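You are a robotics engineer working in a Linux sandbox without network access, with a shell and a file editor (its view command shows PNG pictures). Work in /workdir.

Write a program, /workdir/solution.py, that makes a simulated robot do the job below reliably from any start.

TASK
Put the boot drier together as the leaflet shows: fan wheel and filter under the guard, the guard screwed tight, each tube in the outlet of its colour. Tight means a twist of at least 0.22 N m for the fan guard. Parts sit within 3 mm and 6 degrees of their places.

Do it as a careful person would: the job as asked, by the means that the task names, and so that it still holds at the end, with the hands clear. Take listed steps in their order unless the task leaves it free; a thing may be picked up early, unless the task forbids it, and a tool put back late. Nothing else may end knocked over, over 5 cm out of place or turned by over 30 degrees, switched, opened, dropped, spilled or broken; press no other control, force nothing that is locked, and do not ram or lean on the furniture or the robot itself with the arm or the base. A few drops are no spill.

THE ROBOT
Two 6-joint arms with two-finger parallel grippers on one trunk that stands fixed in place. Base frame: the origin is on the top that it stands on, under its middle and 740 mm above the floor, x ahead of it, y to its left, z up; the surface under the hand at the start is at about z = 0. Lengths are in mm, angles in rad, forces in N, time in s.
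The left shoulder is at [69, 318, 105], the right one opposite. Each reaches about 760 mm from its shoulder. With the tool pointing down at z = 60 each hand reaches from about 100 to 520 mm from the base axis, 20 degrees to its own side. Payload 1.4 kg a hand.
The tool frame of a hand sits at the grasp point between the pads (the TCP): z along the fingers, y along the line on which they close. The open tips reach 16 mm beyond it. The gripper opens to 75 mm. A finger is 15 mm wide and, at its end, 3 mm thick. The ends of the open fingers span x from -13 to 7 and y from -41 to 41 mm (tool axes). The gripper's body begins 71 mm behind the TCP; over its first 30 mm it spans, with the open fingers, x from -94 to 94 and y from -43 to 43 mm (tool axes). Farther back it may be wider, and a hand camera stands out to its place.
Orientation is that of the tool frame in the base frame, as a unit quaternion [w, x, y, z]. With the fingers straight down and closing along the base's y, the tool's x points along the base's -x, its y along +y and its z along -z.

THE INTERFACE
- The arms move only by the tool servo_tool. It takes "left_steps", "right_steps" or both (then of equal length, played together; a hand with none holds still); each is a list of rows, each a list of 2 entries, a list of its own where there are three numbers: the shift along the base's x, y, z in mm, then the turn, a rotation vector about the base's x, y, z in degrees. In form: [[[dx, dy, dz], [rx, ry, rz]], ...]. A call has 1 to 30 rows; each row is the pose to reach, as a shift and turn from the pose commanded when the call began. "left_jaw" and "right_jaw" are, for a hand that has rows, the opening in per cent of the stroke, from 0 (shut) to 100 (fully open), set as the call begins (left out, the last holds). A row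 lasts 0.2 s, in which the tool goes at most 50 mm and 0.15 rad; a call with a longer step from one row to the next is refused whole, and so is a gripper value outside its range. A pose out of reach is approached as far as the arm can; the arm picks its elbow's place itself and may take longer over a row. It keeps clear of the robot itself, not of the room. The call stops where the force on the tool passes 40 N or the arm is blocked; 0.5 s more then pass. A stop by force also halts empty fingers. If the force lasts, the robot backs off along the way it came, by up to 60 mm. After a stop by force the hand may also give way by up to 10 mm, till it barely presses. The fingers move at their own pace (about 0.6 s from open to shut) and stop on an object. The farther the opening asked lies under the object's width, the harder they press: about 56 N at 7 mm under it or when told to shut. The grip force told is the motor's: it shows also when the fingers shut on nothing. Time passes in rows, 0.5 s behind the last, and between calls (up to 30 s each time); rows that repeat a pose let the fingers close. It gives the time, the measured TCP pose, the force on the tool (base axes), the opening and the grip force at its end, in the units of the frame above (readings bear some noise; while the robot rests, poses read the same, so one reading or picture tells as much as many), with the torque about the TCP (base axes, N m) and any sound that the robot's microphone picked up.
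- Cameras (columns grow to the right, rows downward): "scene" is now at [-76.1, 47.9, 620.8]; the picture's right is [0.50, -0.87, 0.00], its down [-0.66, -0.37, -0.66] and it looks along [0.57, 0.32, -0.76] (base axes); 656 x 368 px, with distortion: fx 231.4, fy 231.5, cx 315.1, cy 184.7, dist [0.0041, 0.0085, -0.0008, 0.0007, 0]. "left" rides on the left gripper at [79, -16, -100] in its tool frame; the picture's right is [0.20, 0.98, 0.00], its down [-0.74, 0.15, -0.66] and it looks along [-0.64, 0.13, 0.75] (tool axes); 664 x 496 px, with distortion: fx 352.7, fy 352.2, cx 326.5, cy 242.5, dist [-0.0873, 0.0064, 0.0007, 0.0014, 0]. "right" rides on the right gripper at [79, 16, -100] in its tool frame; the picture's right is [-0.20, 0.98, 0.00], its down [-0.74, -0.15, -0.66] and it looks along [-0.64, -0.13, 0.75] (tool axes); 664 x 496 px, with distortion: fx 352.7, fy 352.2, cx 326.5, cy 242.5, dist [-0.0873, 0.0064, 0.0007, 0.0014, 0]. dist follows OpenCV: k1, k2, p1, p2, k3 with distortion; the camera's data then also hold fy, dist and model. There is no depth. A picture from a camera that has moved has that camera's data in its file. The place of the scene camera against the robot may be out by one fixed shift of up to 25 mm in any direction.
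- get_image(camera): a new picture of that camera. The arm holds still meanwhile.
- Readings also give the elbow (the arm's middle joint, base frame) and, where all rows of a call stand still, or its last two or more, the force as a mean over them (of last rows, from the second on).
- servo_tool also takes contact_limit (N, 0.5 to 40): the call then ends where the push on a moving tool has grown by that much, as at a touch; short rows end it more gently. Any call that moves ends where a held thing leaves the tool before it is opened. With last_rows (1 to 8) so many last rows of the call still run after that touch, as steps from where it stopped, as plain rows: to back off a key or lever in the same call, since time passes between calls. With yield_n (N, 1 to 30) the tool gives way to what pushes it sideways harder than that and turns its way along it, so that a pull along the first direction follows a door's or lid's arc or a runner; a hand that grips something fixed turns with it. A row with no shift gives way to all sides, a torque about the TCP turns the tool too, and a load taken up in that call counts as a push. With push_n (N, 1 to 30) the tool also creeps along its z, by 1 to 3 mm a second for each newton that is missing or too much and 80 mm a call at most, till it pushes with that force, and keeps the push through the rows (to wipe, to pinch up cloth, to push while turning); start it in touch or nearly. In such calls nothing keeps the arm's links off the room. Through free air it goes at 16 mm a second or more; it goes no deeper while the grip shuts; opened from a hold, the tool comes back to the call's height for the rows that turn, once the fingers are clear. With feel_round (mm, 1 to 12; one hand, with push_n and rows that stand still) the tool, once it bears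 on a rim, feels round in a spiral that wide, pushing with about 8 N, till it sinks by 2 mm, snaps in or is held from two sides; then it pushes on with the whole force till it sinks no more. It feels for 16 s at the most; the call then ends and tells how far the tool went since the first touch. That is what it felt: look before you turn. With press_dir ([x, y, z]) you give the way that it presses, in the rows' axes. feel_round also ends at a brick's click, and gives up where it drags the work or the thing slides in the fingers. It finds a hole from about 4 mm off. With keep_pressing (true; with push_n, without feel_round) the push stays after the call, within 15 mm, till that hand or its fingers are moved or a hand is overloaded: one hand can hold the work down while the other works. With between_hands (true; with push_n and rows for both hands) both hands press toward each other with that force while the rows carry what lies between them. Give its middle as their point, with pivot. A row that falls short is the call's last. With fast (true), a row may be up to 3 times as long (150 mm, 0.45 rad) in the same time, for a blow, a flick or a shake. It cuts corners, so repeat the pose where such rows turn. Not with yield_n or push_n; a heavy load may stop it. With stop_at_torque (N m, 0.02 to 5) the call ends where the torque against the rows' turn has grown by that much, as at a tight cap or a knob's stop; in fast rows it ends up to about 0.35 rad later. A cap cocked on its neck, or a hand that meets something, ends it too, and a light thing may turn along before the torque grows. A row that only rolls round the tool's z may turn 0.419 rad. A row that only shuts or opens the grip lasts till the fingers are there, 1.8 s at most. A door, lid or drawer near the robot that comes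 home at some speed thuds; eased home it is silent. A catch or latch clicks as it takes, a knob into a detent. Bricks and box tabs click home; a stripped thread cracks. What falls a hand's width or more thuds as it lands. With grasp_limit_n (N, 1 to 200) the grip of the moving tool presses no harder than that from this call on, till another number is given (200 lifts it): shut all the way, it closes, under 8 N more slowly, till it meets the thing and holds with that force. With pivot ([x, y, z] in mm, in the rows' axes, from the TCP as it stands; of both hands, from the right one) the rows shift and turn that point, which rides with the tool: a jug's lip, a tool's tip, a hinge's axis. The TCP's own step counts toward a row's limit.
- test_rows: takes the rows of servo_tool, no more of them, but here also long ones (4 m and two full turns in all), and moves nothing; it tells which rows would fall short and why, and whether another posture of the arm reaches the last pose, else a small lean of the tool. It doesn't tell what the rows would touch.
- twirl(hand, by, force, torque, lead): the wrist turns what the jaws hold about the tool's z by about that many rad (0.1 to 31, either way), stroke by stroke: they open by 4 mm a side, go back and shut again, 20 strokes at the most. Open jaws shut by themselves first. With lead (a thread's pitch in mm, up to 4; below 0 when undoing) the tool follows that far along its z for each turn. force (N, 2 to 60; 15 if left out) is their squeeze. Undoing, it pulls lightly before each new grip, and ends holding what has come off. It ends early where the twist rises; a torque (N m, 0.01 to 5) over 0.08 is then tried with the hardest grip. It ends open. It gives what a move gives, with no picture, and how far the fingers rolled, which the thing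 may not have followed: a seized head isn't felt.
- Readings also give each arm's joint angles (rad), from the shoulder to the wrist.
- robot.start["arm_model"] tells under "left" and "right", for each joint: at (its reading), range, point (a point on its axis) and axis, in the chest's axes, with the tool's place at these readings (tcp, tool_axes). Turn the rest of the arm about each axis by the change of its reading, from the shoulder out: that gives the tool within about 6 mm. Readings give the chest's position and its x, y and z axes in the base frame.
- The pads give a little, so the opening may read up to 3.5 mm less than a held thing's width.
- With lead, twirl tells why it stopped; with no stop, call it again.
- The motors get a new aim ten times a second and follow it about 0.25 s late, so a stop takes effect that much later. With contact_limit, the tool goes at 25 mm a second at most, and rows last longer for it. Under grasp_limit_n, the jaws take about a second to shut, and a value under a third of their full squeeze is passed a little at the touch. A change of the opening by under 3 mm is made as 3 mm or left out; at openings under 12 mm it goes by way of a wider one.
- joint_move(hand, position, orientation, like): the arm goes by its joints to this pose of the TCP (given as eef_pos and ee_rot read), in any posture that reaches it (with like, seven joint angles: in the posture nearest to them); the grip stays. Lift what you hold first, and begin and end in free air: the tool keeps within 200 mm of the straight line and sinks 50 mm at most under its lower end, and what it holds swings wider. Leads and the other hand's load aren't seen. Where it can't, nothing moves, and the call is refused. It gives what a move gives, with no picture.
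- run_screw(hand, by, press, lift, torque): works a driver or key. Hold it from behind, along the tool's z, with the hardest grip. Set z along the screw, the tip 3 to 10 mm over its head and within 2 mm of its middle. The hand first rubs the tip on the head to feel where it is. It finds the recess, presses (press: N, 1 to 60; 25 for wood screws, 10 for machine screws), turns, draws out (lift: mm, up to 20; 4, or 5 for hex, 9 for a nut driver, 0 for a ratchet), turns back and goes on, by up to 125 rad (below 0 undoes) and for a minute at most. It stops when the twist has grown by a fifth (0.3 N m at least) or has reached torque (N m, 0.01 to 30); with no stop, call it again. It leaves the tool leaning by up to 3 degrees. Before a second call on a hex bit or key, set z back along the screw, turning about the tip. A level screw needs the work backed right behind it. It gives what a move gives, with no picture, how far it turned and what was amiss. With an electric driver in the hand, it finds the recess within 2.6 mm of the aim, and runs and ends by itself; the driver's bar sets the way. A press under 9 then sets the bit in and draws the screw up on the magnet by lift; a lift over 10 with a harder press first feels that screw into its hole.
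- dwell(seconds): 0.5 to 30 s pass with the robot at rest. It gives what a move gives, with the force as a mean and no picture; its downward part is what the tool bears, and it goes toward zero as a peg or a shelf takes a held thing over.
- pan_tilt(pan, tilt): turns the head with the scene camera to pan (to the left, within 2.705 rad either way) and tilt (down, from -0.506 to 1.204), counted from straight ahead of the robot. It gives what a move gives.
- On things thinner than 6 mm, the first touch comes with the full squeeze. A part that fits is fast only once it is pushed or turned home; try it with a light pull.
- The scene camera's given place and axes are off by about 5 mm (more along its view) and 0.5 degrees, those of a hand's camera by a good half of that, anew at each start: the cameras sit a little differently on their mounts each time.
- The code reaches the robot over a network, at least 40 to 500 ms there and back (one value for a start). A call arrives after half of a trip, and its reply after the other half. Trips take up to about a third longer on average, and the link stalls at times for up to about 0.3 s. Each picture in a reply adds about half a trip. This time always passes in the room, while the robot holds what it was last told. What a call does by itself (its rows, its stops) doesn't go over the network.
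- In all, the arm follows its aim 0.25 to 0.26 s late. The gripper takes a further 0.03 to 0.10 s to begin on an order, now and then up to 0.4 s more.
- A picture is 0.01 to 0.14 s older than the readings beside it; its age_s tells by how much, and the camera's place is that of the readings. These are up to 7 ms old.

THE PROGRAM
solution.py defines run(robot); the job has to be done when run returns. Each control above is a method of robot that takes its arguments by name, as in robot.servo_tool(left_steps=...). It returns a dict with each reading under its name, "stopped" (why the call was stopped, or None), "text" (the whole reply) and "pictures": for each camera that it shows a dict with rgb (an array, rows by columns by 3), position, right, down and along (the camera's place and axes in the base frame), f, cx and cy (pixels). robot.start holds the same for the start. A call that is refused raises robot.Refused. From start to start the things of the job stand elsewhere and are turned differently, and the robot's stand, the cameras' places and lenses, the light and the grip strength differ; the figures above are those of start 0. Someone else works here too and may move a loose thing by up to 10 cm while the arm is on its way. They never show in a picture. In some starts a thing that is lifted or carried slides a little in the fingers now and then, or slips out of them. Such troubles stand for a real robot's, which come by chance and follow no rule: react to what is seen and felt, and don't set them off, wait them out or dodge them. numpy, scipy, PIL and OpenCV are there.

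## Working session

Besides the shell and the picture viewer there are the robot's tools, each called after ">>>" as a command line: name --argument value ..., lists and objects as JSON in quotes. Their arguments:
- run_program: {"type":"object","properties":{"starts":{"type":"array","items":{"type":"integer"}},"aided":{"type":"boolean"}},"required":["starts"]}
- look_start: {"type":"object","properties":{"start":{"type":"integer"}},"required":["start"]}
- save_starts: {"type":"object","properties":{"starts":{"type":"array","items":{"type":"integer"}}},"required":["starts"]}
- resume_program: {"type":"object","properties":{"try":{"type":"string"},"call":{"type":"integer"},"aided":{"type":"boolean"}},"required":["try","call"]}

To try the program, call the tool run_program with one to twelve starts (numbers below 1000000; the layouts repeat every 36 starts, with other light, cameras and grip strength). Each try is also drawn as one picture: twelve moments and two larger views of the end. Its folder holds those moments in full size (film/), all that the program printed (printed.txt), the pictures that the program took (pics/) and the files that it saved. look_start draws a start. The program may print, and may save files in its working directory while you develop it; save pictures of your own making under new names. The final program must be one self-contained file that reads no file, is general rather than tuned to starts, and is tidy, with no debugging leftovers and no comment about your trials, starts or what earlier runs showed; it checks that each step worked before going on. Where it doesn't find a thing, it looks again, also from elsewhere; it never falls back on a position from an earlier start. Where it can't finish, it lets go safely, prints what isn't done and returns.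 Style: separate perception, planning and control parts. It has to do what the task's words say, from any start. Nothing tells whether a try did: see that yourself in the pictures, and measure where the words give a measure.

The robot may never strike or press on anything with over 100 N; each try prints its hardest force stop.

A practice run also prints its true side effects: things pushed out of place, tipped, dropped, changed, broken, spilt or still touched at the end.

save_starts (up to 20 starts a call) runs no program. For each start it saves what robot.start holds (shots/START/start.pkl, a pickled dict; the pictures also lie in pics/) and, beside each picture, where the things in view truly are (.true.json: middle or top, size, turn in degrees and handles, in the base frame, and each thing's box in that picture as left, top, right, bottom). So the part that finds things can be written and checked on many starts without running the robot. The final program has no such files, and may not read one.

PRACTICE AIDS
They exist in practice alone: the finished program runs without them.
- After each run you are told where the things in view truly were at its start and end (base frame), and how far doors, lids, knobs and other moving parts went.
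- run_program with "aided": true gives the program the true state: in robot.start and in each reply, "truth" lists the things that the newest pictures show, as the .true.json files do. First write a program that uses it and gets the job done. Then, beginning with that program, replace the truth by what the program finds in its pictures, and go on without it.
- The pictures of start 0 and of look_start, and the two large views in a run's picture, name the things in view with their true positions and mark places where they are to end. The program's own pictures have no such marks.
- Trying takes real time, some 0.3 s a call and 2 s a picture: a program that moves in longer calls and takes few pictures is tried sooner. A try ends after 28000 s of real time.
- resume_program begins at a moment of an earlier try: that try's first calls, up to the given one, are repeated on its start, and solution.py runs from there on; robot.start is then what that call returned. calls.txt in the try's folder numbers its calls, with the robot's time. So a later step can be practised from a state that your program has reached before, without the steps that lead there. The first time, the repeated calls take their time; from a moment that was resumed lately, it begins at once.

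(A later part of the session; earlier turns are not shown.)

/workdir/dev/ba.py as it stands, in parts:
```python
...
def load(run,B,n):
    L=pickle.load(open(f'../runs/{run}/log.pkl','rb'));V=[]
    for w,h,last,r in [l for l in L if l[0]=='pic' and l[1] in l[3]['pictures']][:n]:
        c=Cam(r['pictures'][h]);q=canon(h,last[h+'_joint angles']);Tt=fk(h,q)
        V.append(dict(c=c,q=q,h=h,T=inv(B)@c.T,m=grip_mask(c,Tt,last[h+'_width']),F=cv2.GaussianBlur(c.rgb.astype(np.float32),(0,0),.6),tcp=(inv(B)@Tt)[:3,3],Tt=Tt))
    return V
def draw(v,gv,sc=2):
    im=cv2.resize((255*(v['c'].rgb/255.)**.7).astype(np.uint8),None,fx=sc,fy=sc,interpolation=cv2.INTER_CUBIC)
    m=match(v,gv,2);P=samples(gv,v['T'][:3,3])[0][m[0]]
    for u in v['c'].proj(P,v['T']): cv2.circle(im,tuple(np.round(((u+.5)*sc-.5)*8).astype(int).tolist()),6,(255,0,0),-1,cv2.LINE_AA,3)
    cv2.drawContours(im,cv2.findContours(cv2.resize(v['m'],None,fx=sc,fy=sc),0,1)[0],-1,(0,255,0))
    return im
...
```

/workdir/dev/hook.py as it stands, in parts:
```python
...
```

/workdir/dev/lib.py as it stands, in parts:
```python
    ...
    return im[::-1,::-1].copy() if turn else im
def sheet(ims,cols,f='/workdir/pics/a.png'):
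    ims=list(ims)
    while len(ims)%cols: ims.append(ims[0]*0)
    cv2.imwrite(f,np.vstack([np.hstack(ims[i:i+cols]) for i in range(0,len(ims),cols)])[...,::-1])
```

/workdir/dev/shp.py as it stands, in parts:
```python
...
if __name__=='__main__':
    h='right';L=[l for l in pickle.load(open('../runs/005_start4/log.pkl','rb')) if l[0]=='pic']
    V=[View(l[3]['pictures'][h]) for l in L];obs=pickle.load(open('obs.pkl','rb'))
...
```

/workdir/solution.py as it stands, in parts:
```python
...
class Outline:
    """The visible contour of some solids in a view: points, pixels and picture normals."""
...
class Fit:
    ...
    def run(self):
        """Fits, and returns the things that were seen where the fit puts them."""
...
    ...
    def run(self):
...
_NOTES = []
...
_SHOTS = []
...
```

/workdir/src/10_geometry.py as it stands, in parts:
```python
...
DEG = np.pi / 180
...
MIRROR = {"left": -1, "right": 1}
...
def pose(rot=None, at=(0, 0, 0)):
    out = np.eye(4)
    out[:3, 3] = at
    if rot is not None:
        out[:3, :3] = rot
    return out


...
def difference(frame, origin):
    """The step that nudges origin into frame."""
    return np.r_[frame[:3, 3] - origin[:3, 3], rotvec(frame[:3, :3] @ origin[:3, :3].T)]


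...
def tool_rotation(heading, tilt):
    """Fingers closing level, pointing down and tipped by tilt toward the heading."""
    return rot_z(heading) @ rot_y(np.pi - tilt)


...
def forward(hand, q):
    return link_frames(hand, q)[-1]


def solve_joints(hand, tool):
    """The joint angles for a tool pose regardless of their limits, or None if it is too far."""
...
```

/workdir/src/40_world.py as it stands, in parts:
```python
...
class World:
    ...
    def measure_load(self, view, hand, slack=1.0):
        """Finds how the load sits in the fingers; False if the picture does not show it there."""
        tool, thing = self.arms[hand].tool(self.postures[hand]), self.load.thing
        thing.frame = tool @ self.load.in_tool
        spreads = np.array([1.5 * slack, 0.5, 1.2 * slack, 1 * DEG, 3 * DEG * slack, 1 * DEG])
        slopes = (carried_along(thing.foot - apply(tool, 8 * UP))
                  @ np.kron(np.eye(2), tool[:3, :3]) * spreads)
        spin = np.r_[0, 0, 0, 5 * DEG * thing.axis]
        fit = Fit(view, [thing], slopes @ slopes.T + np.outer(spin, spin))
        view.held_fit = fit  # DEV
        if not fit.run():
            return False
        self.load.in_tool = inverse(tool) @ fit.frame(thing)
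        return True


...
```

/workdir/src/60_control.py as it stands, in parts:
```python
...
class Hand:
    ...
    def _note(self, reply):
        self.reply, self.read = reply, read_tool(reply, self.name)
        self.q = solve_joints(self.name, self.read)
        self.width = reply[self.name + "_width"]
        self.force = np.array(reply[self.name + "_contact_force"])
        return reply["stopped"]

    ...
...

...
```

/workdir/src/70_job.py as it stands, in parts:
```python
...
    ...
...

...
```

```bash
    def servo(self, steps, width=None, **options):
        """Runs rows given as six-number steps; returns why the call stopped, if it did."""
        options[self.name + "_steps"] = [[step[:3].tolist(), (step[3:] / DEG).tolist()] for step in steps]
        if width is not None:
            options[self.name + "_jaw"] = float(np.clip(width / 0.75, 0, 100))
        return self._note(self.robot.servo_tool(**options))

    def follow(self, route, width=None):
        """Goes through some postures, easing in and out of each."""
        postures = []
        for a, b in zip(route, route[1:]):
            count = int(travel(self.name, a, b) / self.ROW_TRAVEL) + 3
            pace = np.minimum(np.minimum(np.arange(count), np.arange(count)[::-1]) * 0.4 + 0.3, 1)
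            postures += [a + share * (b - a) for share in pace.cumsum() / pace.sum()]
        for chunk in np.array_split(postures, (len(postures) - 1) // self.MOST_ROWS + 1):
            stopped = self.servo([difference(forward(self.name, q), self.read) for q in chunk], width)
            if stopped:
                raise Mishap(stopped)

    def slide(self, tool, pace=15.0, width=None, **options):
        """Goes straight to a true tool pose, by pace mm a row."""
        q = self.arm.joints(tool)
        if q is None:
            raise Mishap("a pose is out of reach")
        step = difference(forward(self.name, q), self.read)
        count = min(int(max(length(step[:3]), 250 * length(step[3:])) / pace) + 1, self.MOST_ROWS)
        return self.servo([step * (k + 1) / count for k in range(count)], width, **options)

    def settle(self, tool, point, within):
        """Goes to a true tool pose, and on till a point given in the tool's frame is in place."""
        self.slide(tool)
        for _ in range(4):
            miss = apply(tool, point) - apply(self.tool, point)
            if length(miss * [1, 1, 0.5]) < within:
                break
            self.servo([np.r_[0.9 * miss, 0, 0, 0]])

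    def stay(self, rows, width=None, **options):
        return self.servo(np.zeros((rows, 6)), width, **options)

    def twirl(self, **options):
        return self._note(self.robot.twirl(hand=self.name, **options))


EOF
cat > src/70_job.py <<'EOF'
# ======================================================================================
# The job
# ======================================================================================


class Assembly:
    def __init__(self, robot):
        self.robot, start = robot, robot.start
        arms = {}
        for hand in HANDS:
            tool = pose(np.array(start["arm_model"][hand]["tool_axes"]).T, start[hand + "_eef_pos"])
            arms[hand] = ArmModel(hand, inverse(tool) @ View(start["pictures"][hand]).told)
        self.hands = {hand: Hand(robot, arms[hand]) for hand in HANDS}
        self.world = World(arms, {hand: self.hands[hand].q for hand in HANDS})
        self.hand = self.planner = None

    # ---- looking

    def picture(self, camera):
        return self.robot.get_image(camera=camera)["pictures"][camera]

    def view(self):
        return self.world.hand_view(self.picture(self.hand.name), self.hand.name, self.hand.width)

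    def look(self):
        """Takes a picture with the hand camera; returns the things that are where they should be."""
        view = self.view()
        if self.world.load and not any(self.world.measure_load(view, self.hand.name, slack) for slack in (1, 3)):
            raise Mishap(f"the {self.world.load.thing.kind.name} is not in the fingers as it should be")
        return self.world.observe(view, self.hand.name)

    def go(self, q, width=None):
        route = None if q is None else self.planner.route(self.hand.q, q, max(width or 0, self.hand.width))
        if route is None:
            raise Mishap("the arm finds no free way")
        self.hand.follow(route, width)

    def get_bearings(self):
        world = self.world
        world.survey(world.scene_view(self.robot.start["pictures"]["scene"]))
        name = min(HANDS, key=lambda hand: length(world.base.foot - arm_foot(hand)))
        self.hand, self.planner = self.hands[name], Planner(world, name)
        arm, views = self.hand.arm, []
        high = self.hand.q - [0, 0.25, 0.1, 0, 0, 0]
        self.hand.follow([self.hand.q, high], 75.0)
        for along, distance, swing, tilt in ((0, 290, 0, 15), (-60, 260, 35, 15), (60, 260, -35, 15),
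                                             (0, 230, 0, 35), (90, 190, 25, 5), (-90, 190, -25, 5)):
            point = apply(world.base.frame, (along, -20, DECK))
            self.go(self.planner.viewpoint(point, distance, swing * DEG, tilt * DEG))
            picture = self.picture(name)
            views.append(View(picture))
            if len(views) in (1, 3):
                arm.mount = find_camera_mount(views, arm.told_mount, self.hand.width)
            world.observe(world.hand_view(picture, name, self.hand.width), name)
            if world.unfound():
                world.survey(world.scene_view(self.picture("scene")))

    # ---- handling

    def pick(self, grasp):
        part, hand, world = grasp.part, self.hand, self.world
        self.go(self.planner.posture(backed_off(grasp.tool, 40)), opening_for(grasp.width))
        world.jolt(part, 1.0)
        if part not in self.look():
            raise Mishap(f"the {part.kind.name} is not where it was")
        hand.settle(backed_off(grasp.tool, 25), np.zeros(3), 2.0)
        hand.slide(grasp.tool, contact_limit=15)
        self.look()
        hand.settle(grasp.tool, np.zeros(3), 0.7)
        hand.stay(1, 0.0, grasp_limit_n=40)
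        world.things.remove(part)
        world.load = Load(part, inverse(hand.tool) @ part.frame)
        hand.slide(shifted(hand.tool, UP * free_lift(part)), pace=6)
        part.carrier = None
        self.look()

    def over(self, seat, height, rotation):
        """The tool pose near a rotation that holds the load's foot at a height over its seat."""
        in_tool, frame = self.world.load.in_tool, seat.frame(height)
        rot = turn_between(rotation @ in_tool[:3, 2], frame[:3, 2]) @ rotation
        return pose(rot, frame[:3, 3] - rot @ in_tool[:3, 3])

    def depth(self, seat):
        """Where the load's foot is, from its home."""
        return local(seat.frame(seat.home), apply(self.hand.tool, self.world.load.in_tool[:3, 3]))

    def line_up(self, grasp):
        seat, hand = grasp.seat, self.hand
        self.go(self.planner.posture(self.over(seat, seat.mouth + 12, grasp.seat_rotation)))
        for gap in (4, 2):
            if seat.host not in self.look():
                raise Mishap(f"the {seat.host.kind.name} is not where it was")
            hand.settle(self.over(seat, seat.mouth + gap, grasp.seat_rotation),
                        self.world.load.in_tool[:3, 3], 0.4)

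    def insert(self, grasp):
        seat, hand = grasp.seat, self.hand
        down = (-seat.host.axis).tolist()
        hand.slide(self.over(seat, seat.home - 1, hand.tool[:3, :3]), pace=3, contact_limit=10)
        note("  after slide", self.depth(seat))  # DEV
        if self.depth(seat)[2] > 2.5:
            hand.stay(2, push_n=20, feel_round=3, press_dir=down)
            note("  after feel", self.depth(seat))  # DEV
        else:
            hand.stay(6, push_n=20, press_dir=down)
            note("  after push", self.depth(seat))  # DEV

    def release(self, grasp):
        seat, hand, world, part = grasp.seat, self.hand, self.world, grasp.part
        part.frame, part.carrier = hand.tool @ world.load.in_tool, seat.host
        hand.stay(1, grasp.width + (5 if part.kind is WHEEL else 14))
        world.load, seat.part = None, part
        world.jolt(seat.host, 1.5)
        world.enter_on(part, [1, 1, 1.5, 2 * DEG, 2 * DEG, 0])
        hand.slide(shifted(hand.tool, 20 * UP) if part.kind is WHEEL else backed_off(hand.tool, 30), pace=8)
        self.go(self.planner.viewpoint(part.middle, 185, 0, 5 * DEG, 12), 75.0)
        seen = self.look()
        note("  placed", part in seen, local(seat.frame(seat.home), part.foot), lean(part.frame) / DEG)  # DEV

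    def fit(self, seats):
        while any(seat.part is None for seat in seats):
            seat = next(seat for seat in seats if seat.part is None)
            grasps = [self.planner.grasp(part, seat) for part in self.world.all_of(seat.kind)
                      if part not in self.world.family(self.world.base)]
            grasp = min(filter(None, grasps), key=lambda grasp: grasp.cost)
            note("==", seat.kind.name, "cost", grasp.cost, "tilt", 180 - lean(grasp.in_part) / DEG, "h", grasp.in_part[2, 3])  # DEV
            self.pick(grasp)
            self.line_up(grasp)
            self.insert(grasp)
            if seat.kind is GUARD:
                self.hand.twirl(by=12.0, force=30, torque=0.35, lead=2.0)
            self.release(grasp)

    def run(self):
        self.get_bearings()
        base = self.world.base
        self.fit([Seat(WHEEL, base, WELL_AT, WELL_TOP, DECK)])
        self.fit([Seat(FILTER, base, WELL_AT, WELL_TOP, WELL_TOP - 4)])
        self.fit([Seat(GUARD, base, WELL_AT, WELL_TOP + 8, WELL_TOP - 4)])
        self.fit([Seat(POT, base, at, SOCKET_TOP, DECK) for at in SOCKETS_AT])
        outlets = ([Seat(GLOVE_TUBE, base, at, OUTLET_TOP, DECK) for at in GLOVE_OUTLETS_AT]
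                   + [Seat(BOOT_TUBE, base, at, OUTLET_TOP, DECK) for at in BOOT_OUTLETS_AT])
        self.fit(outlets)
        self.fit([Seat(GLOVE_NOZZLE if seat.kind is GLOVE_TUBE else BOOT_NOZZLE, seat.part, (0, 0),
                       seat.kind.height, seat.kind.height - 16) for seat in outlets])


def run(robot):
    Assembly(robot).run()
EOF
cat > dev/hook.py <<'EOF'


# ---------------------------------------------------------------- development hook
import pickle as _pickle, traceback as _tb, time as _time
np.set_printoptions(suppress=True, linewidth=200, precision=1)
_NOTES = []
def note(*a):
    _NOTES.append(" ".join(f"{x:.2f}" if isinstance(x, float) else str(x) for x in a))
def _short(t): return "".join(w[:2] for w in t.kind.name.split())
class _Rec:
    def __init__(s, robot): s._r = robot; s.start = robot.start; s.Refused = robot.Refused; s.log = [("start", {}, s._strip(robot.start))]
    def _strip(s, r):
        r = dict(r); r["pictures"] = {c: {k: v for k, v in p.items() if k != "rgb"} for c, p in (r.get("pictures") or {}).items()}; return r
    def __getattr__(s, name):
        def call(**kw):
            try: r = getattr(s._r, name)(**kw)
            except s.Refused as e:
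                s.log.append((name, kw, {"refused": str(e)})); note(len(s.log) - 1, name, "REFUSED", e); raise
            s.log.append((name, kw, s._strip(r))); n = len(s.log) - 1
            if name == "get_image": note(n, "pic", kw["camera"]); return r
            h = kw.get("hand") or ("left" if "left_steps" in kw else "right")
            rows = kw.get(h + "_steps")
            known = ("t:", "left_", "right_", "chest", "head pan")
            extra = " / ".join(l for l in r["text"].split("\n") if l.strip() and not l.startswith(known))
            note(n, name[:5], f"{len(rows)}r {np.array(rows[-1][0])}" if rows else "", {k: (round(v, 2) if isinstance(v, float) else v) for k, v in kw.items() if k not in (h + "_steps", "hand", "press_dir")} or "",
                 "t", r.get("t"), "p", r.get(h + "_eef_pos"), "F", r.get(h + "_contact_force"), "Tz", (r.get(h + "_torque") or [0, 0, 0])[2], "w", r.get(h + "_width"), "g", r.get(h + "_grip_force"), extra[:400])
            return r
        return call
_observe, _measure, _survey = World.observe, World.measure_load, World.survey
_SHOTS = []
def _o(s, view, hand, *a, **k):
    seen = _observe(s, view, hand, *a, **k); f = view.fit
    note("    cam", f.steps[0, :3], f.steps[0, 3:] / DEG, " ".join(f"{_short(t)}:{f.quality.get(t, 0):.1f}" + (f"{f.steps[1 + i, :3]}" if length(f.steps[1 + i, :3]) > 1.5 else "") for i, t in enumerate(f.things)))
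    if _KEEP:
        held = s.load.thing.pieces(s.arms[hand].tool(s.postures[hand]) @ s.load.in_tool) if s.load else []
        _SHOTS.append((len(_REC.log) - 1, view, [p for t in s.things for p in t.pieces()] + held))
    return seen
def _m(s, view, hand, *a, **k):
    before = s.load.in_tool; ok = _measure(s, view, hand, *a, **k); d = difference(s.load.in_tool, before)
    note("    held", ok, list(np.round(list(view.held_fit.quality.values()), 1).tolist()), d[:3], d[3:] / DEG); return ok
def _s(s, view):
    _survey(s, view); note("    unfound", [k.name for k in s.unfound()])
World.observe, World.measure_load, World.survey = _o, _m, _s
_init = Mishap.__init__
def _mi(s, *a): _init(s, *a); note("!! MISHAP", *a)
Mishap.__init__ = _mi
_run, _KEEP, _REC = run, False, None
def run(robot):
    global _REC
    _REC = _Rec(robot); t0 = _time.process_time()
    try: _run(_REC)
    except Exception: note(_tb.format_exc()); print(_tb.format_exc()[-600:])
    finally:
        note("cpu", _time.process_time() - t0)
        print("calls", len(_REC.log), "mishaps", [n[10:70] for n in _NOTES if n.startswith("!!")][:12])
        if not _KEEP:
            _pickle.dump(_REC.log, open("log.pkl", "wb")); open("notes.txt", "w").write("\n".join(_NOTES) + "\n")
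EOF
cat > build.py <<'EOF'
import glob,sys
src=''.join(open(f).read() for f in sorted(glob.glob('/workdir/src/[1-8]*.py')))
if 'final' in sys.argv: src=''.join(l for l in src.splitlines(True) if '# DEV' not in l)
else:
    for f in sys.argv[1:]: src+='\n'+open(f).read()
    src+=open('/workdir/dev/hook.py').read()
compile(src,'solution.py','exec');open('/workdir/solution.py','w').write(src);print(len(src.splitlines()),'lines')
EOF
cat > dev/plan_t.py <<'EOF'
from lib import *
class R: pass
note=print
for s in eval(sys.argv[1]):
    t0=time.time();r=R();r.start=pickle.load(open(f'../shots/{s}/start.pkl','rb'))
    A=Assembly(r);w=A.world;w.survey(w.scene_view(r.start['pictures']['scene']))
    tr=[t for f in glob.glob(f'../shots/{s}/pics/*.true.json') for t in json.load(open(f))['things']]
    g=[t for t in tr if t['name']=='air filter'][0];sh=np.r_[g['centre'][:2]-w.all_of(FILTER)[0].foot[:2],0]
    for t in w.things:
        t.frame=shifted(t.frame,sh);w.belief.enter(t,np.full(6,8 if t.kind is LEAFLET else .5))
    lf=[(w.all_of(LEAFLET)[0].foot[:2]-t['centre'][:2]).round() for t in tr if t['name']=='leaflet'][:1]
    h=min(HANDS,key=lambda h:length(w.base.foot-arm_foot(h)));P=Planner(w,h);base=w.base
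    seats=[Seat(WHEEL, base, WELL_AT, WELL_TOP, DECK),Seat(FILTER, base, WELL_AT, WELL_TOP, WELL_TOP - 4),Seat(GUARD, base, WELL_AT, WELL_TOP + 8, WELL_TOP - 4)]+[Seat(POT, base, at, SOCKET_TOP, DECK) for at in SOCKETS_AT]+[Seat(GLOVE_TUBE, base, at, OUTLET_TOP, DECK) for at in GLOVE_OUTLETS_AT]+[Seat(BOOT_TUBE, base, at, OUTLET_TOP, DECK) for at in BOOT_OUTLETS_AT]
    out=[]
    for seat in seats:
        ps=[p for p in w.all_of(seat.kind) if p not in w.family(base)]
        if not ps: out.append('?');continue
        gs=[g for g in (P.grasp(p,seat) for p in ps) if g]
        if not gs: out.append(seat.kind.name+' NONE');p=ps[0]
        else:
            g=min(gs,key=lambda g:g.cost);p=g.part;out.append(f"{180-lean(g.in_part)/DEG:.0f}/{g.in_part[2,3]:.0f}/{g.cost:.1f}"+('' if P.posture(backed_off(g.tool,40)) is not None else '!'))
        p.frame,p.carrier=seat.frame(seat.home),seat.host
        if seat.kind in(GLOVE_TUBE,BOOT_TUBE): seats.append(Seat(GLOVE_NOZZLE if seat.kind is GLOVE_TUBE else BOOT_NOZZLE,p,(0,0),seat.kind.height,seat.kind.height-16))
    print(s,h,f'{time.time()-t0:.0f}s',lf,[k.name for k in w.unfound()],' '.join(out))
EOF
python build.py; cd dev; python plan_t.py "[0,13,34,21,27,22,11,32]"
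```

```text
1695 lines
0 left 10s [] [] 20/27/0.5 5/21/1.4 0/18/1.7 20/28/0.7 10/28/0.8 25/54/0.1 35/53/0.3 45/68/0.5 50/68/0.5 30/42/0.5 20/43/0.3 30/49/0.3 25/49/0.1
13 left 10s [array([ -8., -12.])] [] 20/27/0.4 10/21/1.4 0/18/2.2 20/28/0.8 20/28/0.8 60/52/0.7 70/65/2.2 65/67/0.9 80/91/2.3 35/42/0.7 20/43/0.3 35/49/0.3 25/49/0.1
34 right 27s [array([-94.,  90.])] [] fan wheel NONE air filter NONE fan guard NONE charcoal pot NONE charcoal pot NONE glove tube NONE glove tube NONE boot tube NONE boot tube NONE glove nozzle NONE glove nozzle NONE boot nozzle NONE boot nozzle NONE
21 right 4s [array([  75., -142.])] ['tube board', 'fan wheel'] ? 5/21/1.4 0/18/1.4 20/28/0.8 30/27/1.0 ? ? ? ?
27 right 8s [array([2., 4.])] [] 15/27/0.6 20/20/1.4 0/18/1.6 20/28/0.8 5/28/0.9 20/54/0.1 20/54/0.5 20/69/0.0 20/69/0.0 40/41/0.7 45/41/0.8 60/47/1.0 60/47/1.3
22 left 12s [array([-7., -5.])] [] 20/27/0.4 20/20/1.6 0/18/1.7 20/28/0.7 20/28/0.9 50/53/0.6 65/65/1.4 60/67/0.9 70/80/1.7 30/42/1.0 15/43/0.8 30/49/0.3 25/49/0.1
11 left 10s [array([ -2., -15.])] [] 20/27/0.4 5/21/1.4 0/18/1.9 20/28/0.7 20/28/0.8 45/53/0.5 60/52/0.8 60/67/0.9 75/92/1.9 30/42/0.5 20/43/0.4 30/49/0.3 25/49/0.1
32 right 7s [array([-6., 11.])] [] 20/27/0.5 5/21/1.4 0/18/1.9 20/28/0.8 10/28/0.8 20/54/0.1 20/54/0.2 20/69/0.0 20/69/0.1 20/43/0.4 35/42/0.6 25/49/0.1 35/49/0.3
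```

>>> run_program --starts '[0]' --aided true

```text
start 0: the program ran to its end; ended at 38 s after 23 calls; force stops 0; side effects: airer fan is still touched; picture: runs/007_start0/film.png
truly, at the start (base frame, mm): fan wheel middle [381.0, 386.0, 10.0], turned -122.0 degrees; air filter middle [333.0, 331.0, 6.0], turned -120.0 degrees; charcoal pot middle [343.0, 433.0, 15.0], turned -97.0 degrees; charcoal pot middle [234.0, 355.0, 15.0], turned -172.0 degrees; glove tube middle [547.0, 583.0, 45.0], turned -95.0 degrees; glove nozzle middle [265.0, 28.0, 42.0], turned -115.0 degrees; boot tube middle [626.0, 576.0, 60.0], turned -95.0 degrees; boot nozzle middle [337.0, -6.0, 37.0], turned -115.0 degrees; boot tube middle [620.0, 506.0, 60.0], turned -95.0 degrees; boot nozzle middle [307.0, -69.0, 37.0], turned -115.0 degrees; glove tube middle [541.0, 513.0, 45.0], turned -95.0 degrees; glove nozzle middle [235.0, -35.0, 42.0], turned -115.0 degrees; fan guard middle [257.0, 274.0, 10.0], turned -127.0 degrees; nozzle holder middle [286.0, -21.0, 11.0], turned -115.0 degrees; tube board middle [583.0, 544.0, 11.0], turned -95.0 degrees
truly, at the end (base frame, mm): fan wheel middle [377.0, 385.0, 21.0], turned -126.0 degrees; air filter middle [333.0, 331.0, 6.0], turned -120.0 degrees; charcoal pot middle [343.0, 433.0, 15.0], turned -97.0 degrees; charcoal pot middle [234.0, 355.0, 15.0], turned -172.0 degrees; glove tube middle [547.0, 583.0, 45.0], turned -95.0 degrees; glove nozzle middle [265.0, 28.0, 42.0], turned -115.0 degrees; boot nozzle middle [337.0, -6.0, 37.0], turned -115.0 degrees; boot tube middle [620.0, 506.0, 60.0], turned -95.0 degrees; boot nozzle middle [307.0, -69.0, 37.0], turned -115.0 degrees;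 glove nozzle middle [235.0, -35.0, 42.0], turned -115.0 degrees; fan guard middle [257.0, 274.0, 10.0], turned -127.0 degrees; blower base middle [431.0, 233.0, 35.0], turned -135.0 degrees; tube board middle [583.0, 544.0, 11.0], turned -95.0 degrees; nozzle holder middle [286.0, -21.0, 11.0], turned -115.0 degrees; leaflet middle [722.0, 123.0, 133.0], turned -153.0 degrees
^^^^^^^^^^^^^^^^^^^^^^
  File "solution.py", line 922, in _slide
    slopes = self._slopes(thing, np.array([point, point]), np.eye(2))
  File "solution.py", line 903, in _slopes
    rows[:, index:index + 6] = np.c_[slope, np.cross(points - self.frame(thing)[:3, 3], slope)]
                                                              ~~~~~~~~~~^^^^^^^
  File "solution.py", line 871, in frame
    return nudged(thing.frame, self.steps[1 + self.things.index(thing)])
                               ~~~~~~~~~~^^^^^^^^^^^^^^^^^^^^^^^^^^^^^^
IndexError: index 1 is out of bounds for axis 0 with size 1

calls 24 mishaps []
```

```bash
cd /workdir && sed -i 's/fit = Fit(view, \[thing\], slopes @ slopes.T + np.outer(spin, spin))/fit = Fit(view, [thing], np.pad(slopes @ slopes.T + np.outer(spin, spin), (6, 0)))/' src/40_world.py && python build.py && wc -l src/* && cut -c1-260 runs/007_start0/notes.txt | head -40; ls runs/007_start0/pics | head -40
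cat > dev/replay.py <<'EOF'
"""replay.py RUN [calls to draw...]: re-runs a try's program (or, with 'new', the current one) on its recorded replies."""
import sys,glob,pickle,cv2,numpy as np
d=glob.glob(f'/workdir/runs/{sys.argv[1]}*')[0];args=sys.argv[2:]
src=open('/workdir/solution.py' if 'new' in args else d+'/solution.py').read()
want=[int(a) for a in args if a.isdigit()]
exec(compile(src,'solution.py','exec'));_KEEP=True
LOG=pickle.load(open(d+'/log.pkl','rb'))
class Over(BaseException): pass
class Fake:
    class Refused(Exception): pass
    def __init__(s): s.n=0;s.start=s.fill(0)
    def fill(s,n):
        r=dict(LOG[n][2])
        if 'refused' in r: raise s.Refused(r['refused'])
        r['pictures']={c:dict(p,rgb=cv2.imread(f'{d}/pics/{n:03d}_{c}.png')[...,::-1].copy()) for c,p in r['pictures'].items()};return r
    def __getattr__(s,name):
        def call(**kw):
            s.n+=1
            _SHOTS[:]=[x for x in _SHOTS if x[0] in want]
            if s.n>=len(LOG) or (want and s.n>max(want)): raise Over
            if LOG[s.n][0]!=name: print('diverged at',s.n,name,LOG[s.n][0]);raise Over
            return s.fill(s.n)
        return call
_ai=Assembly.__init__
def _a(s,r):
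    global A;A=s;_ai(s,r)
Assembly.__init__=_a
try: run(Fake())
except Over: pass
if 'notes' in args: print('\n'.join(n[:250] for n in _NOTES[-14:]))
ims=[]
for n,v,pcs in _SHOTS:
    if n in want:
        k=1.25;im=cv2.resize((255*(v.rgb/255.)**.65).astype(np.uint8),None,fx=k,fy=k,interpolation=cv2.INTER_CUBIC)
        for u in (Outline(v,v.frame,pcs,pcs).pixels+.5)*k-.5: cv2.circle(im,tuple(np.round(u*8).astype(int).tolist()),5,(255,0,255),-1,cv2.LINE_AA,3)
        im=im[::-1,::-1][100:,60:-60].copy();cv2.putText(im,str(n),(5,25),0,.8,(0,255,0),2);ims.append(im)
if ims:
    c=min(len(ims),2 if len(ims)<5 else 3)
    while len(ims)%c: ims.append(ims[0]*0)
    cv2.imwrite('/workdir/pics/a.png',np.vstack([np.hstack(ims[i:i+c]) for i in range(0,len(ims),c)])[...,::-1])
EOF
```

```text
1695 lines
  150 src/10_geometry.py
  179 src/20_solids.py
  108 src/25_things.py
   94 src/27_body.py
  170 src/30_view.py
  114 src/33_search.py
  248 src/35_track.py
  155 src/40_world.py
  192 src/50_plan.py
   79 src/60_control.py
  149 src/70_job.py
 1638 total
    unfound []
1 servo 6r [  1.1   2.1 110.6] {'left_jaw': 100.0} t 4.00 p [190.4, 631.2, 225.0] F [-0.4, -0.6, -1.7] Tz -0.05 w 74.90 g 0.00 left joints allow a turn about the tool's z of: [0.873, -3.316]
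2 servo 16r [ 128.9 -380.3  -47.1]  t 8.00 p [317.6, 250.8, 178.9] F [0.9, 0.4, 0.7] Tz -0.06 w 74.90 g 0.10 left joints allow a turn about the tool's z of: [2.269, -2.094]
3 pic left
    cam [-2.   1.5  0.8] [ 0.9  1.5 -0.7] blba:1.4[-1.7 -8.5 -0. ] fawh:1.7[-8.  -4.6 -0. ] aifi:1.8[ -4.1 -13.2   0. ] chpo:1.7[ 0.9 -7.5 -0. ]
4 servo 8r [ 88.4 -13.8 -17.3]  t 11.50 p [405.0, 235.5, 163.9] F [4.1, -1.6, 2.0] Tz -0.09 w 74.90 g 0.10 left joints allow a turn about the tool's z of: [2.967, -1.222]
5 pic left
    cam [-3.   3.8  1.8] [ 0.   0.5 -0.7] blba:1.4[-3.   1.7 -0. ] fawh:1.5[-2.1  2.4  0. ] aifi:1.8[-2.3  2.7 -0. ] chpo:1.7[-1.8  2.8  0. ]
6 servo 14r [-87.1  20.5  -3.7]  t 15.80 p [318.2, 257.6, 158.4] F [4.0, -1.3, 2.2] Tz 0.05 w 74.90 g 0.10 left joints allow a turn about the tool's z of: [1.396, -2.967]
7 pic left
    cam [ 1.1 -0.6  0.6] [-0.1  0.  -0.6] blba:1.5[-0.3 -2.3 -0. ] glno:1.6[ 2.2 -5.1  0. ] glno:1.5[ 2.6 -5.5 -0. ] bono:1.5[ 2.5 -4.8  0.1]
8 servo 9r [ 15.7  -9.6 -42.9]  t 19.60 p [333.7, 247.4, 116.5] F [0.4, 0.5, 0.9] Tz 0.02 w 74.90 g 0.10 left joints allow a turn about the tool's z of: [2.269, -2.094]
9 pic left
    cam [-3.   1.4 -2. ] [ 0.3 -0.  -0.2] blba:1.5[-3.4 -0.6 -0. ] fawh:1.5[-3.  -0.4 -0. ] aifi:1.8[-3.2 -0.2  0. ]
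10 servo 7r [  3.9 -75.3  -3.6]  t 22.40 p [337.1, 172.1, 112.6] F [-2.1, 1.1, -1.0] Tz -0.02 w 74.90 g 0.10 left joints allow a turn about the tool's z of: [2.618, -1.571]
11 pic left
    cam [-0.2  1.9  0.4] [-0.1  0.  -0.2] blba:1.5[-1.4  0.6 -0. ] fawh:1.5 aifi:1.7 chpo:1.8 fagu:1.6
12 servo 8r [124.1 140.5  -0.5]  t 25.50 p [461.8, 311.8, 114.1] F [-4.8, -0.3, -2.4] Tz 0.04 w 74.90 g 0.00 left joints allow a turn about the tool's z of: [1.745, -2.443]
13 pic left
    cam [-0.5  0.5  0.8] [-0.1 -0.1  0.1] blba:1.5 botu:1.8[-0.9 -2.6  0. ]
== fan wheel cost 1.24 tilt 20.00 h 26.84
14 servo 8r [-90.5  74.1 -47. ] {'left_jaw': 42.67} t 29.00 p [371.7, 385.9, 64.1] F [3.0, 0.3, 1.3] Tz -0.02 w 32.40 g 0.10 left joints allow a turn about the tool's z of: [2.269, -2.094]
15 pic left
    cam [ 0.3  0.1 -0.7] [-0.2  0.1 -0. ] blba:1.4 botu:1.6 fawh:1.7 aifi:1.8 chpo:1.8
16 servo 1r [  2.9   1.2 -10.5]  t 30.60 p [375.5, 389.8, 57.5] F [-0.7, 0.5, 2.3] Tz -0.01 w 32.40 g 0.10 left joints allow a turn about the tool's z of: [2.269, -2.094]
17 servo 1r [-0.8 -2.3 -3.4]  t 31.50 p [374.5, 386.9, 52.9] F [0.3, 0.7, 0.1] Tz -0.04 w 32.40 g 0.10 left joints allow a turn about the tool's z of: [2.269, -1.92]
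18 servo 2r [  5.5   2.2 -23.8] {'contact_limit': 15} t 33.20 p [380.1, 389.5, 30.1] F [0.1, -0.4, 0.1] Tz 0.06 w 32.40 g 0.10 left joints allow a turn about the tool's z of: [2.269, -2.094]
19 pic left
    cam [ 0.4  0.4 -0.6] [ 0.  -0.   0.1] blba:1.1 botu:1.5 fawh:1.6 aifi:1.8 chpo:1.6
20 servo 1r [-0.2 -1.1 -0.5]  t 34.80 p [379.7, 388.2, 28.9] F [-0.5, -0.9, 0.1] Tz 0.02 w 32.40 g 0.10 left joints allow a turn about the tool's z of: [2.269, -2.094]
21 servo 1r [0. 0. 0.] {'grasp_limit_n': 40, 'left_jaw': 0.0} t 36.30 p [379.3, 387.6, 28.0] F [-2.1, -0.3, 0.1] Tz -0.02 w 12.20 g 36.50 left joints allow a turn about the tool's z of: [2.269, -2.094]
22 servo 3r [ 0.1 -0.  15.1]  t 37.70 p [377.9, 387.7, 39.2] F [1.5, -0.4, -0.6] Tz 0.02 w 12.20 g 35.80 left joints allow a turn about the tool's z of: [2.269, -2.094]
23 pic left
Traceback (most recent call last):
  File "solution.py", line 1689, in run
    try: _run(_REC)
         ~~~~^^^^^^
  File "solution.py", line 1638, in run
    Assembly(robot).run()
    ~~~~~~~~~~~~~~~~~~~^^
000_left.json
000_left.png
000_right.json
000_right.png
000_scene.json
000_scene.png
004_left.json
004_left.png
006_left.json
006_left.png
009_left.json
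009_left.png
011_left.json
011_left.png
014_left.json
014_left.png
016_left.json
016_left.png
019_left.json
019_left.png
023_left.json
023_left.png
028_left.json
028_left.png
```

>>> run_program --starts '[0]' --aided true

```text
start 0: the program ran to its end; ended at 78 s after 41 calls; force stops 0; side effects: none; picture: runs/008_start0/film.png
truly, at the start (base frame, mm): fan wheel middle [381.0, 386.0, 10.0], turned -122.0 degrees; air filter middle [333.0, 331.0, 6.0], turned -120.0 degrees; charcoal pot middle [343.0, 433.0, 15.0], turned -97.0 degrees; charcoal pot middle [234.0, 355.0, 15.0], turned -172.0 degrees; glove tube middle [547.0, 583.0, 45.0], turned -95.0 degrees; glove nozzle middle [265.0, 28.0, 42.0], turned -115.0 degrees; boot tube middle [626.0, 576.0, 60.0], turned -95.0 degrees; boot nozzle middle [337.0, -6.0, 37.0], turned -115.0 degrees; boot tube middle [620.0, 506.0, 60.0], turned -95.0 degrees; boot nozzle middle [307.0, -69.0, 37.0], turned -115.0 degrees; glove tube middle [541.0, 513.0, 45.0], turned -95.0 degrees; glove nozzle middle [235.0, -35.0, 42.0], turned -115.0 degrees; fan guard middle [257.0, 274.0, 10.0], turned -127.0 degrees; nozzle holder middle [286.0, -21.0, 11.0], turned -115.0 degrees; tube board middle [583.0, 544.0, 11.0], turned -95.0 degrees
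truly, at the end (base frame, mm): fan wheel middle [432.0, 233.0, 55.0], turned 167.0 degrees; air filter middle [333.0, 331.0, 6.0], turned -120.0 degrees; charcoal pot middle [234.0, 355.0, 15.0], turned -172.0 degrees; glove tube middle [547.0, 583.0, 45.0], turned -95.0 degrees; glove nozzle middle [265.0, 28.0, 42.0], turned -115.0 degrees; boot tube middle [626.0, 576.0, 60.0], turned -95.0 degrees; boot nozzle middle [337.0, -6.0, 37.0], turned -115.0 degrees; boot tube middle [620.0, 506.0, 60.0], turned -95.0 degrees; boot nozzle middle [307.0, -69.0, 37.0], turned -115.0 degrees; glove tube middle [541.0, 513.0, 45.0], turned -95.0 degrees; glove nozzle middle [235.0, -35.0, 42.0], turned -115.0 degrees; fan guard middle [257.0, 274.0, 10.0], turned -127.0 degrees; blower base middle [431.0, 233.0, 35.0], turned -135.0 degrees; nozzle holder middle [286.0, -21.0, 11.0], turned -115.0 degrees; leaflet middle [722.0, 123.0, 133.0], turned -153.0 degrees; tube board middle [583.0, 544.0, 11.0], turned -95.0 degrees
Traceback (most recent call last):
  File "solution.py", line 1689, in run
    try: _run(_REC)
         ~~~~^^^^^^
  File "solution.py", line 1638, in run
    Assembly(robot).run()
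    ~~~~~~~~~~~~~~~~~~~^^
  File "solution.py", line 1627, in run
    self.fit([Seat(FILTER, base, WELL_AT, WELL_TOP, WELL_TOP - 4)])
    ~~~~~~~~^^^^^^^^^^^^^^^^^^^^^^^^^^^^^^^^^^^^^^^^^^^^^^^^^^^^^^^
  File "solution.py", line 1614, in fit
    grasp = min(filter(None, grasps), key=lambda grasp: grasp.cost)
ValueError: min() iterable argument is empty

calls 42 mishaps []
```

```bash
cd /workdir && sed -i 's/known = ("t:", "left_", "right_", "chest", "head pan")/known = ("t:", "left_", "right_", "chest", "head pan", "left joints allow", "right joints allow")/' dev/hook.py && python - <<'EOF'
s=open('/workdir/dev/replay.py').read()
s=s.replace("cv2.imread(f'{d}/pics/{n:03d}_{c}.png')","cv2.imread(PICS[c].pop(0))").replace("class Over","PICS={c:sorted(glob.glob(f'{d}/pics/*_{c}.png'),key=lambda f:int(f.split('/')[-1].split('_')[0])) for c in('left','right','scene')}\nclass Over")
open('/workdir/dev/replay.py','w').write(s)
EOF
sed 's/left joints allow.*\]//' runs/008_start0/notes.txt | cut -c1-330 | sed -n '34,70p'; python dev/replay.py 008 19 23 25 26 27 28 29 30 41; head -5 runs/008_start0/calls.txt; du -sh runs/008_start0; df -h /workdir | tail -1
```

```text
24 servo 3r [ 0.1 -0.  15.1]  t 40.00 p [378.0, 384.9, 40.0] F [2.2, 2.0, -2.0] Tz -0.02 w 12.60 g 33.40 
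25 pic left
    held True [1.8] [ 3.3 -0.7 -0.9] [-0.2  0.1 -2.1]
    cam [-0.   0.5 -0.4] [0.  0.  0.1] blba:1.3 aifi:1.8 chpo:1.7
26 servo 17r [  54.3 -155.3   71.3]  t 44.80 p [433.2, 231.1, 114.6] F [-2.5, 0.9, 0.1] Tz 0.02 w 12.60 g 33.40 
27 pic left
    held True [1.7] [ 1.1 -0.1 -1.9] [-0.3 -0.4  0.2]
    cam [1.1 1.1 0.6] [ 0.2  0.1 -0.1] blba:1.4 botu:1.8
28 servo 1r [ -0.4  -1.4 -13.7]  t 46.40 p [432.2, 230.5, 102.7] F [-3.3, 0.2, -0.8] Tz 0.03 w 12.60 g 33.50 
29 servo 1r [ 0.5 -0.8 -1.6]  t 47.40 p [432.7, 229.4, 100.6] F [0.3, 1.2, -0.3] Tz 0.01 w 12.60 g 33.10 
30 pic left
    held True [1.7] [ 0.5  0.  -0.9] [-0.5  0.3 -0.1]
    cam [ 0.1 -0.2  0.4] [ 0.1  0.  -0.1] blba:1.4 botu:1.8
31 servo 1r [ 0.8  0.7 -2.6]  t 48.90 p [434.3, 229.2, 98.3] F [1.6, 0.3, 0.7] Tz 0.01 w 12.60 g 33.60 
32 servo 1r [-0.7  0.6 -0.3]  t 49.90 p [434.3, 229.6, 97.8] F [0.3, 0.1, 1.0] Tz 0.02 w 12.60 g 33.70 
33 servo 1r [-0.7  0.2  0.1]  t 50.80 p [432.4, 229.3, 95.7] F [4.1, -0.9, 1.5] Tz -0.01 w 12.60 g 33.50 
34 servo 1r [1.1 0.5 2. ]  t 51.80 p [432.5, 229.5, 95.8] F [-0.1, -0.6, 0.2] Tz -0.02 w 12.60 g 33.60 
35 servo 1r [1.  0.3 1.9]  t 52.70 p [434.4, 229.5, 98.8] F [-5.8, 0.9, -2.2] Tz -0.01 w 12.60 g 33.40 
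36 servo 10r [ -0.9   0.5 -27.9] {'contact_limit': 10} t 54.60 p [433.5, 230.7, 95.1] F [-0.7, 0.6, -0.3] Tz 0.02 w 12.60 g 34.10  / stopped in row 6 (left hand): the force on the tool changed by as much as was asked; the commanded pose now lies on the row's line, as far along as the tool got
  after slide [-0.5 -0.6 23.2]
37 servo 2r [0. 0. 0.] {'push_n': 20, 'feel_round': 3} t 72.60 p [434.5, 227.7, 88.4] F [0.4, 2.3, 13.5] Tz 0.01 w 12.60 g 33.50 
  after feel [-0.1  2.4 16.2]
38 servo 1r [0. 0. 0.] {'left_jaw': 25.33} t 73.90 p [435.7, 224.0, 75.6] F [0.6, 1.0, 4.3] Tz 0.01 w 18.40 g 0.10 
39 servo 3r [ 0.  0. 20.]  t 75.30 p [436.1, 221.9, 86.4] F [-5.4, 1.3, -2.1] Tz -0.01 w 18.40 g 0.00 
40 servo 5r [-18.9   3.3  46.9] {'left_jaw': 100.0} t 77.10 p [416.3, 223.1, 132.7] F [-2.7, 1.5, -1.8] Tz -0.01 w 74.50 g 0.10 
41 pic left
    cam [ 0.1 -0.3 -0.2] [ 0.1 -0.1 -0.1] blba:1.5 gltu:1.8 fawh:0.8
  placed False [-0.1  2.4 16.2] 2.08
Traceback (most recent call last):
  File "solution.py", line 1689, in run
    try: _run(_REC)
         ~~~~^^^^^^
  File "solution.py", line 1638, in run
    Assembly(robot).run()
    ~~~~~~~~~~~~~~~~~~~^^
  File "solution.py", line 1627, in run
    self.fit([Seat(FILTER, base, WELL_AT, WELL_TOP, WELL_TOP - 4)])
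Traceback (most recent call last):
  File "solution.py", line 1689, in run
    try: _run(_REC)
         ~~~~^^^^^^
  File "solution.py", line 1638, in run
    Assembly(robot).run()
    ~~~~~~~~~~~~~~~~~~~^^
  File "solution.py", line 1627, in run
    self.fit([Seat(FILTER, base, WELL_AT, WELL_TOP, WELL_TOP - 4)])
    ~~~~~~~~^^^^^^^^^^^^^^^^^^^^^^^^^^^^^^^^^^^^^^^^^^^^^^^^^^^^^^^
  File "solution.py", line 1614, in fit
    grasp = min(filter(None, grasps), key=lambda grasp: grasp.cost)
ValueError: min() iterable argument is empty

calls 42 mishaps []
1 3.7 s servo_tool
2 7.7 s servo_tool
3 8.0 s get_image
4 11.4 s servo_tool
5 11.7 s get_image
12M	runs/008_start0
/dev/vda        252G  1.7G   80G   3% /
```

View /workdir/pics/a.png

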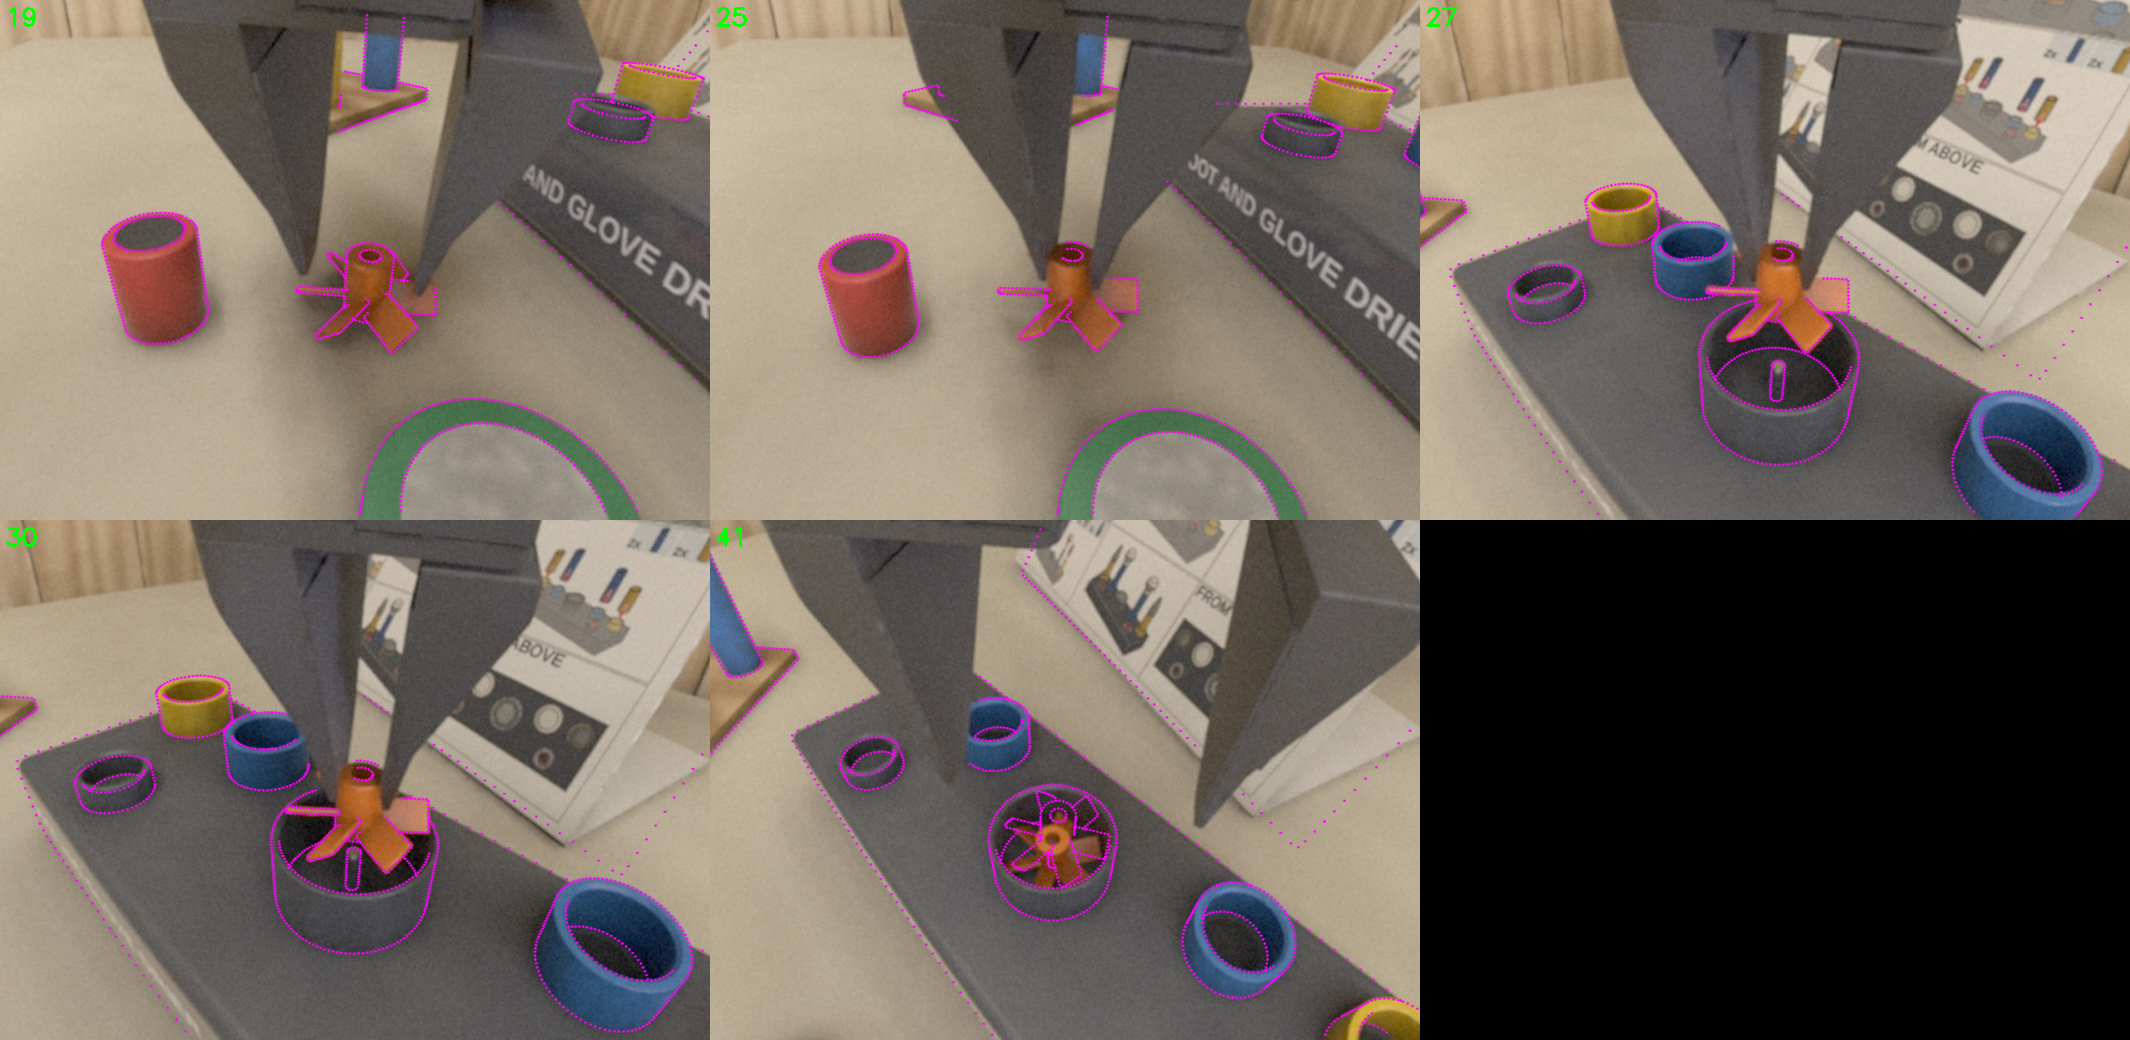

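```bash
cd /workdir && cat > dev/x1.py <<'EOF'
def run(robot):
    A=Assembly(robot);A.get_bearings();h=A.hand;n=h.name;s=MIRROR[n]
    rng=np.random.default_rng(1);data=[]
    for P,tilt in(((430,260,135),20),((330,330,100),5)):
        q=solve_joints(n,pose(tool_rotation(0,tilt*DEG),P));A.go(q)
        T=forward(n,q);x,y,z,w=Rotation.from_matrix(T[:3,:3]).as_quat()
        h._note(robot.joint_move(hand=n,position=T[:3,3].tolist(),orientation=[w,x,y,z],like=[s*q[0],q[1],0,q[2],q[3],s*q[4]+np.pi/2,s*q[5]]))
        c=q.copy()
        def to(t,rows=1):
            nonlocal c
            st=difference(forward(n,t),forward(n,c));h.servo([st]*rows);c=t.copy();data.append((c.copy(),h.q.copy(),h.force.copy(),h.reply['t']))
        sg=np.array([1,1,-1,1,1,1.])
        for v in [0,0,40,40,40,36,32,28,24,20,16,12,8,4,0,-4,-4,-4,0,4,8,12,16,20,24,28,28,29,30,31,32,0,0,0,15,15,-15,-15]: to(q+sg*v*1e-3)
        h._note(robot.dwell(seconds=10));data.append((c.copy(),h.q.copy(),h.force.copy(),h.reply['t']))
        for d in data: note('D',((d[0]-q)*1e3)[0].round(),((d[1]-q)*1e3*sg).round(),d[2],d[3])
        data.clear()
EOF
python build.py dev/x1.py
```

```text
1712 lines
```

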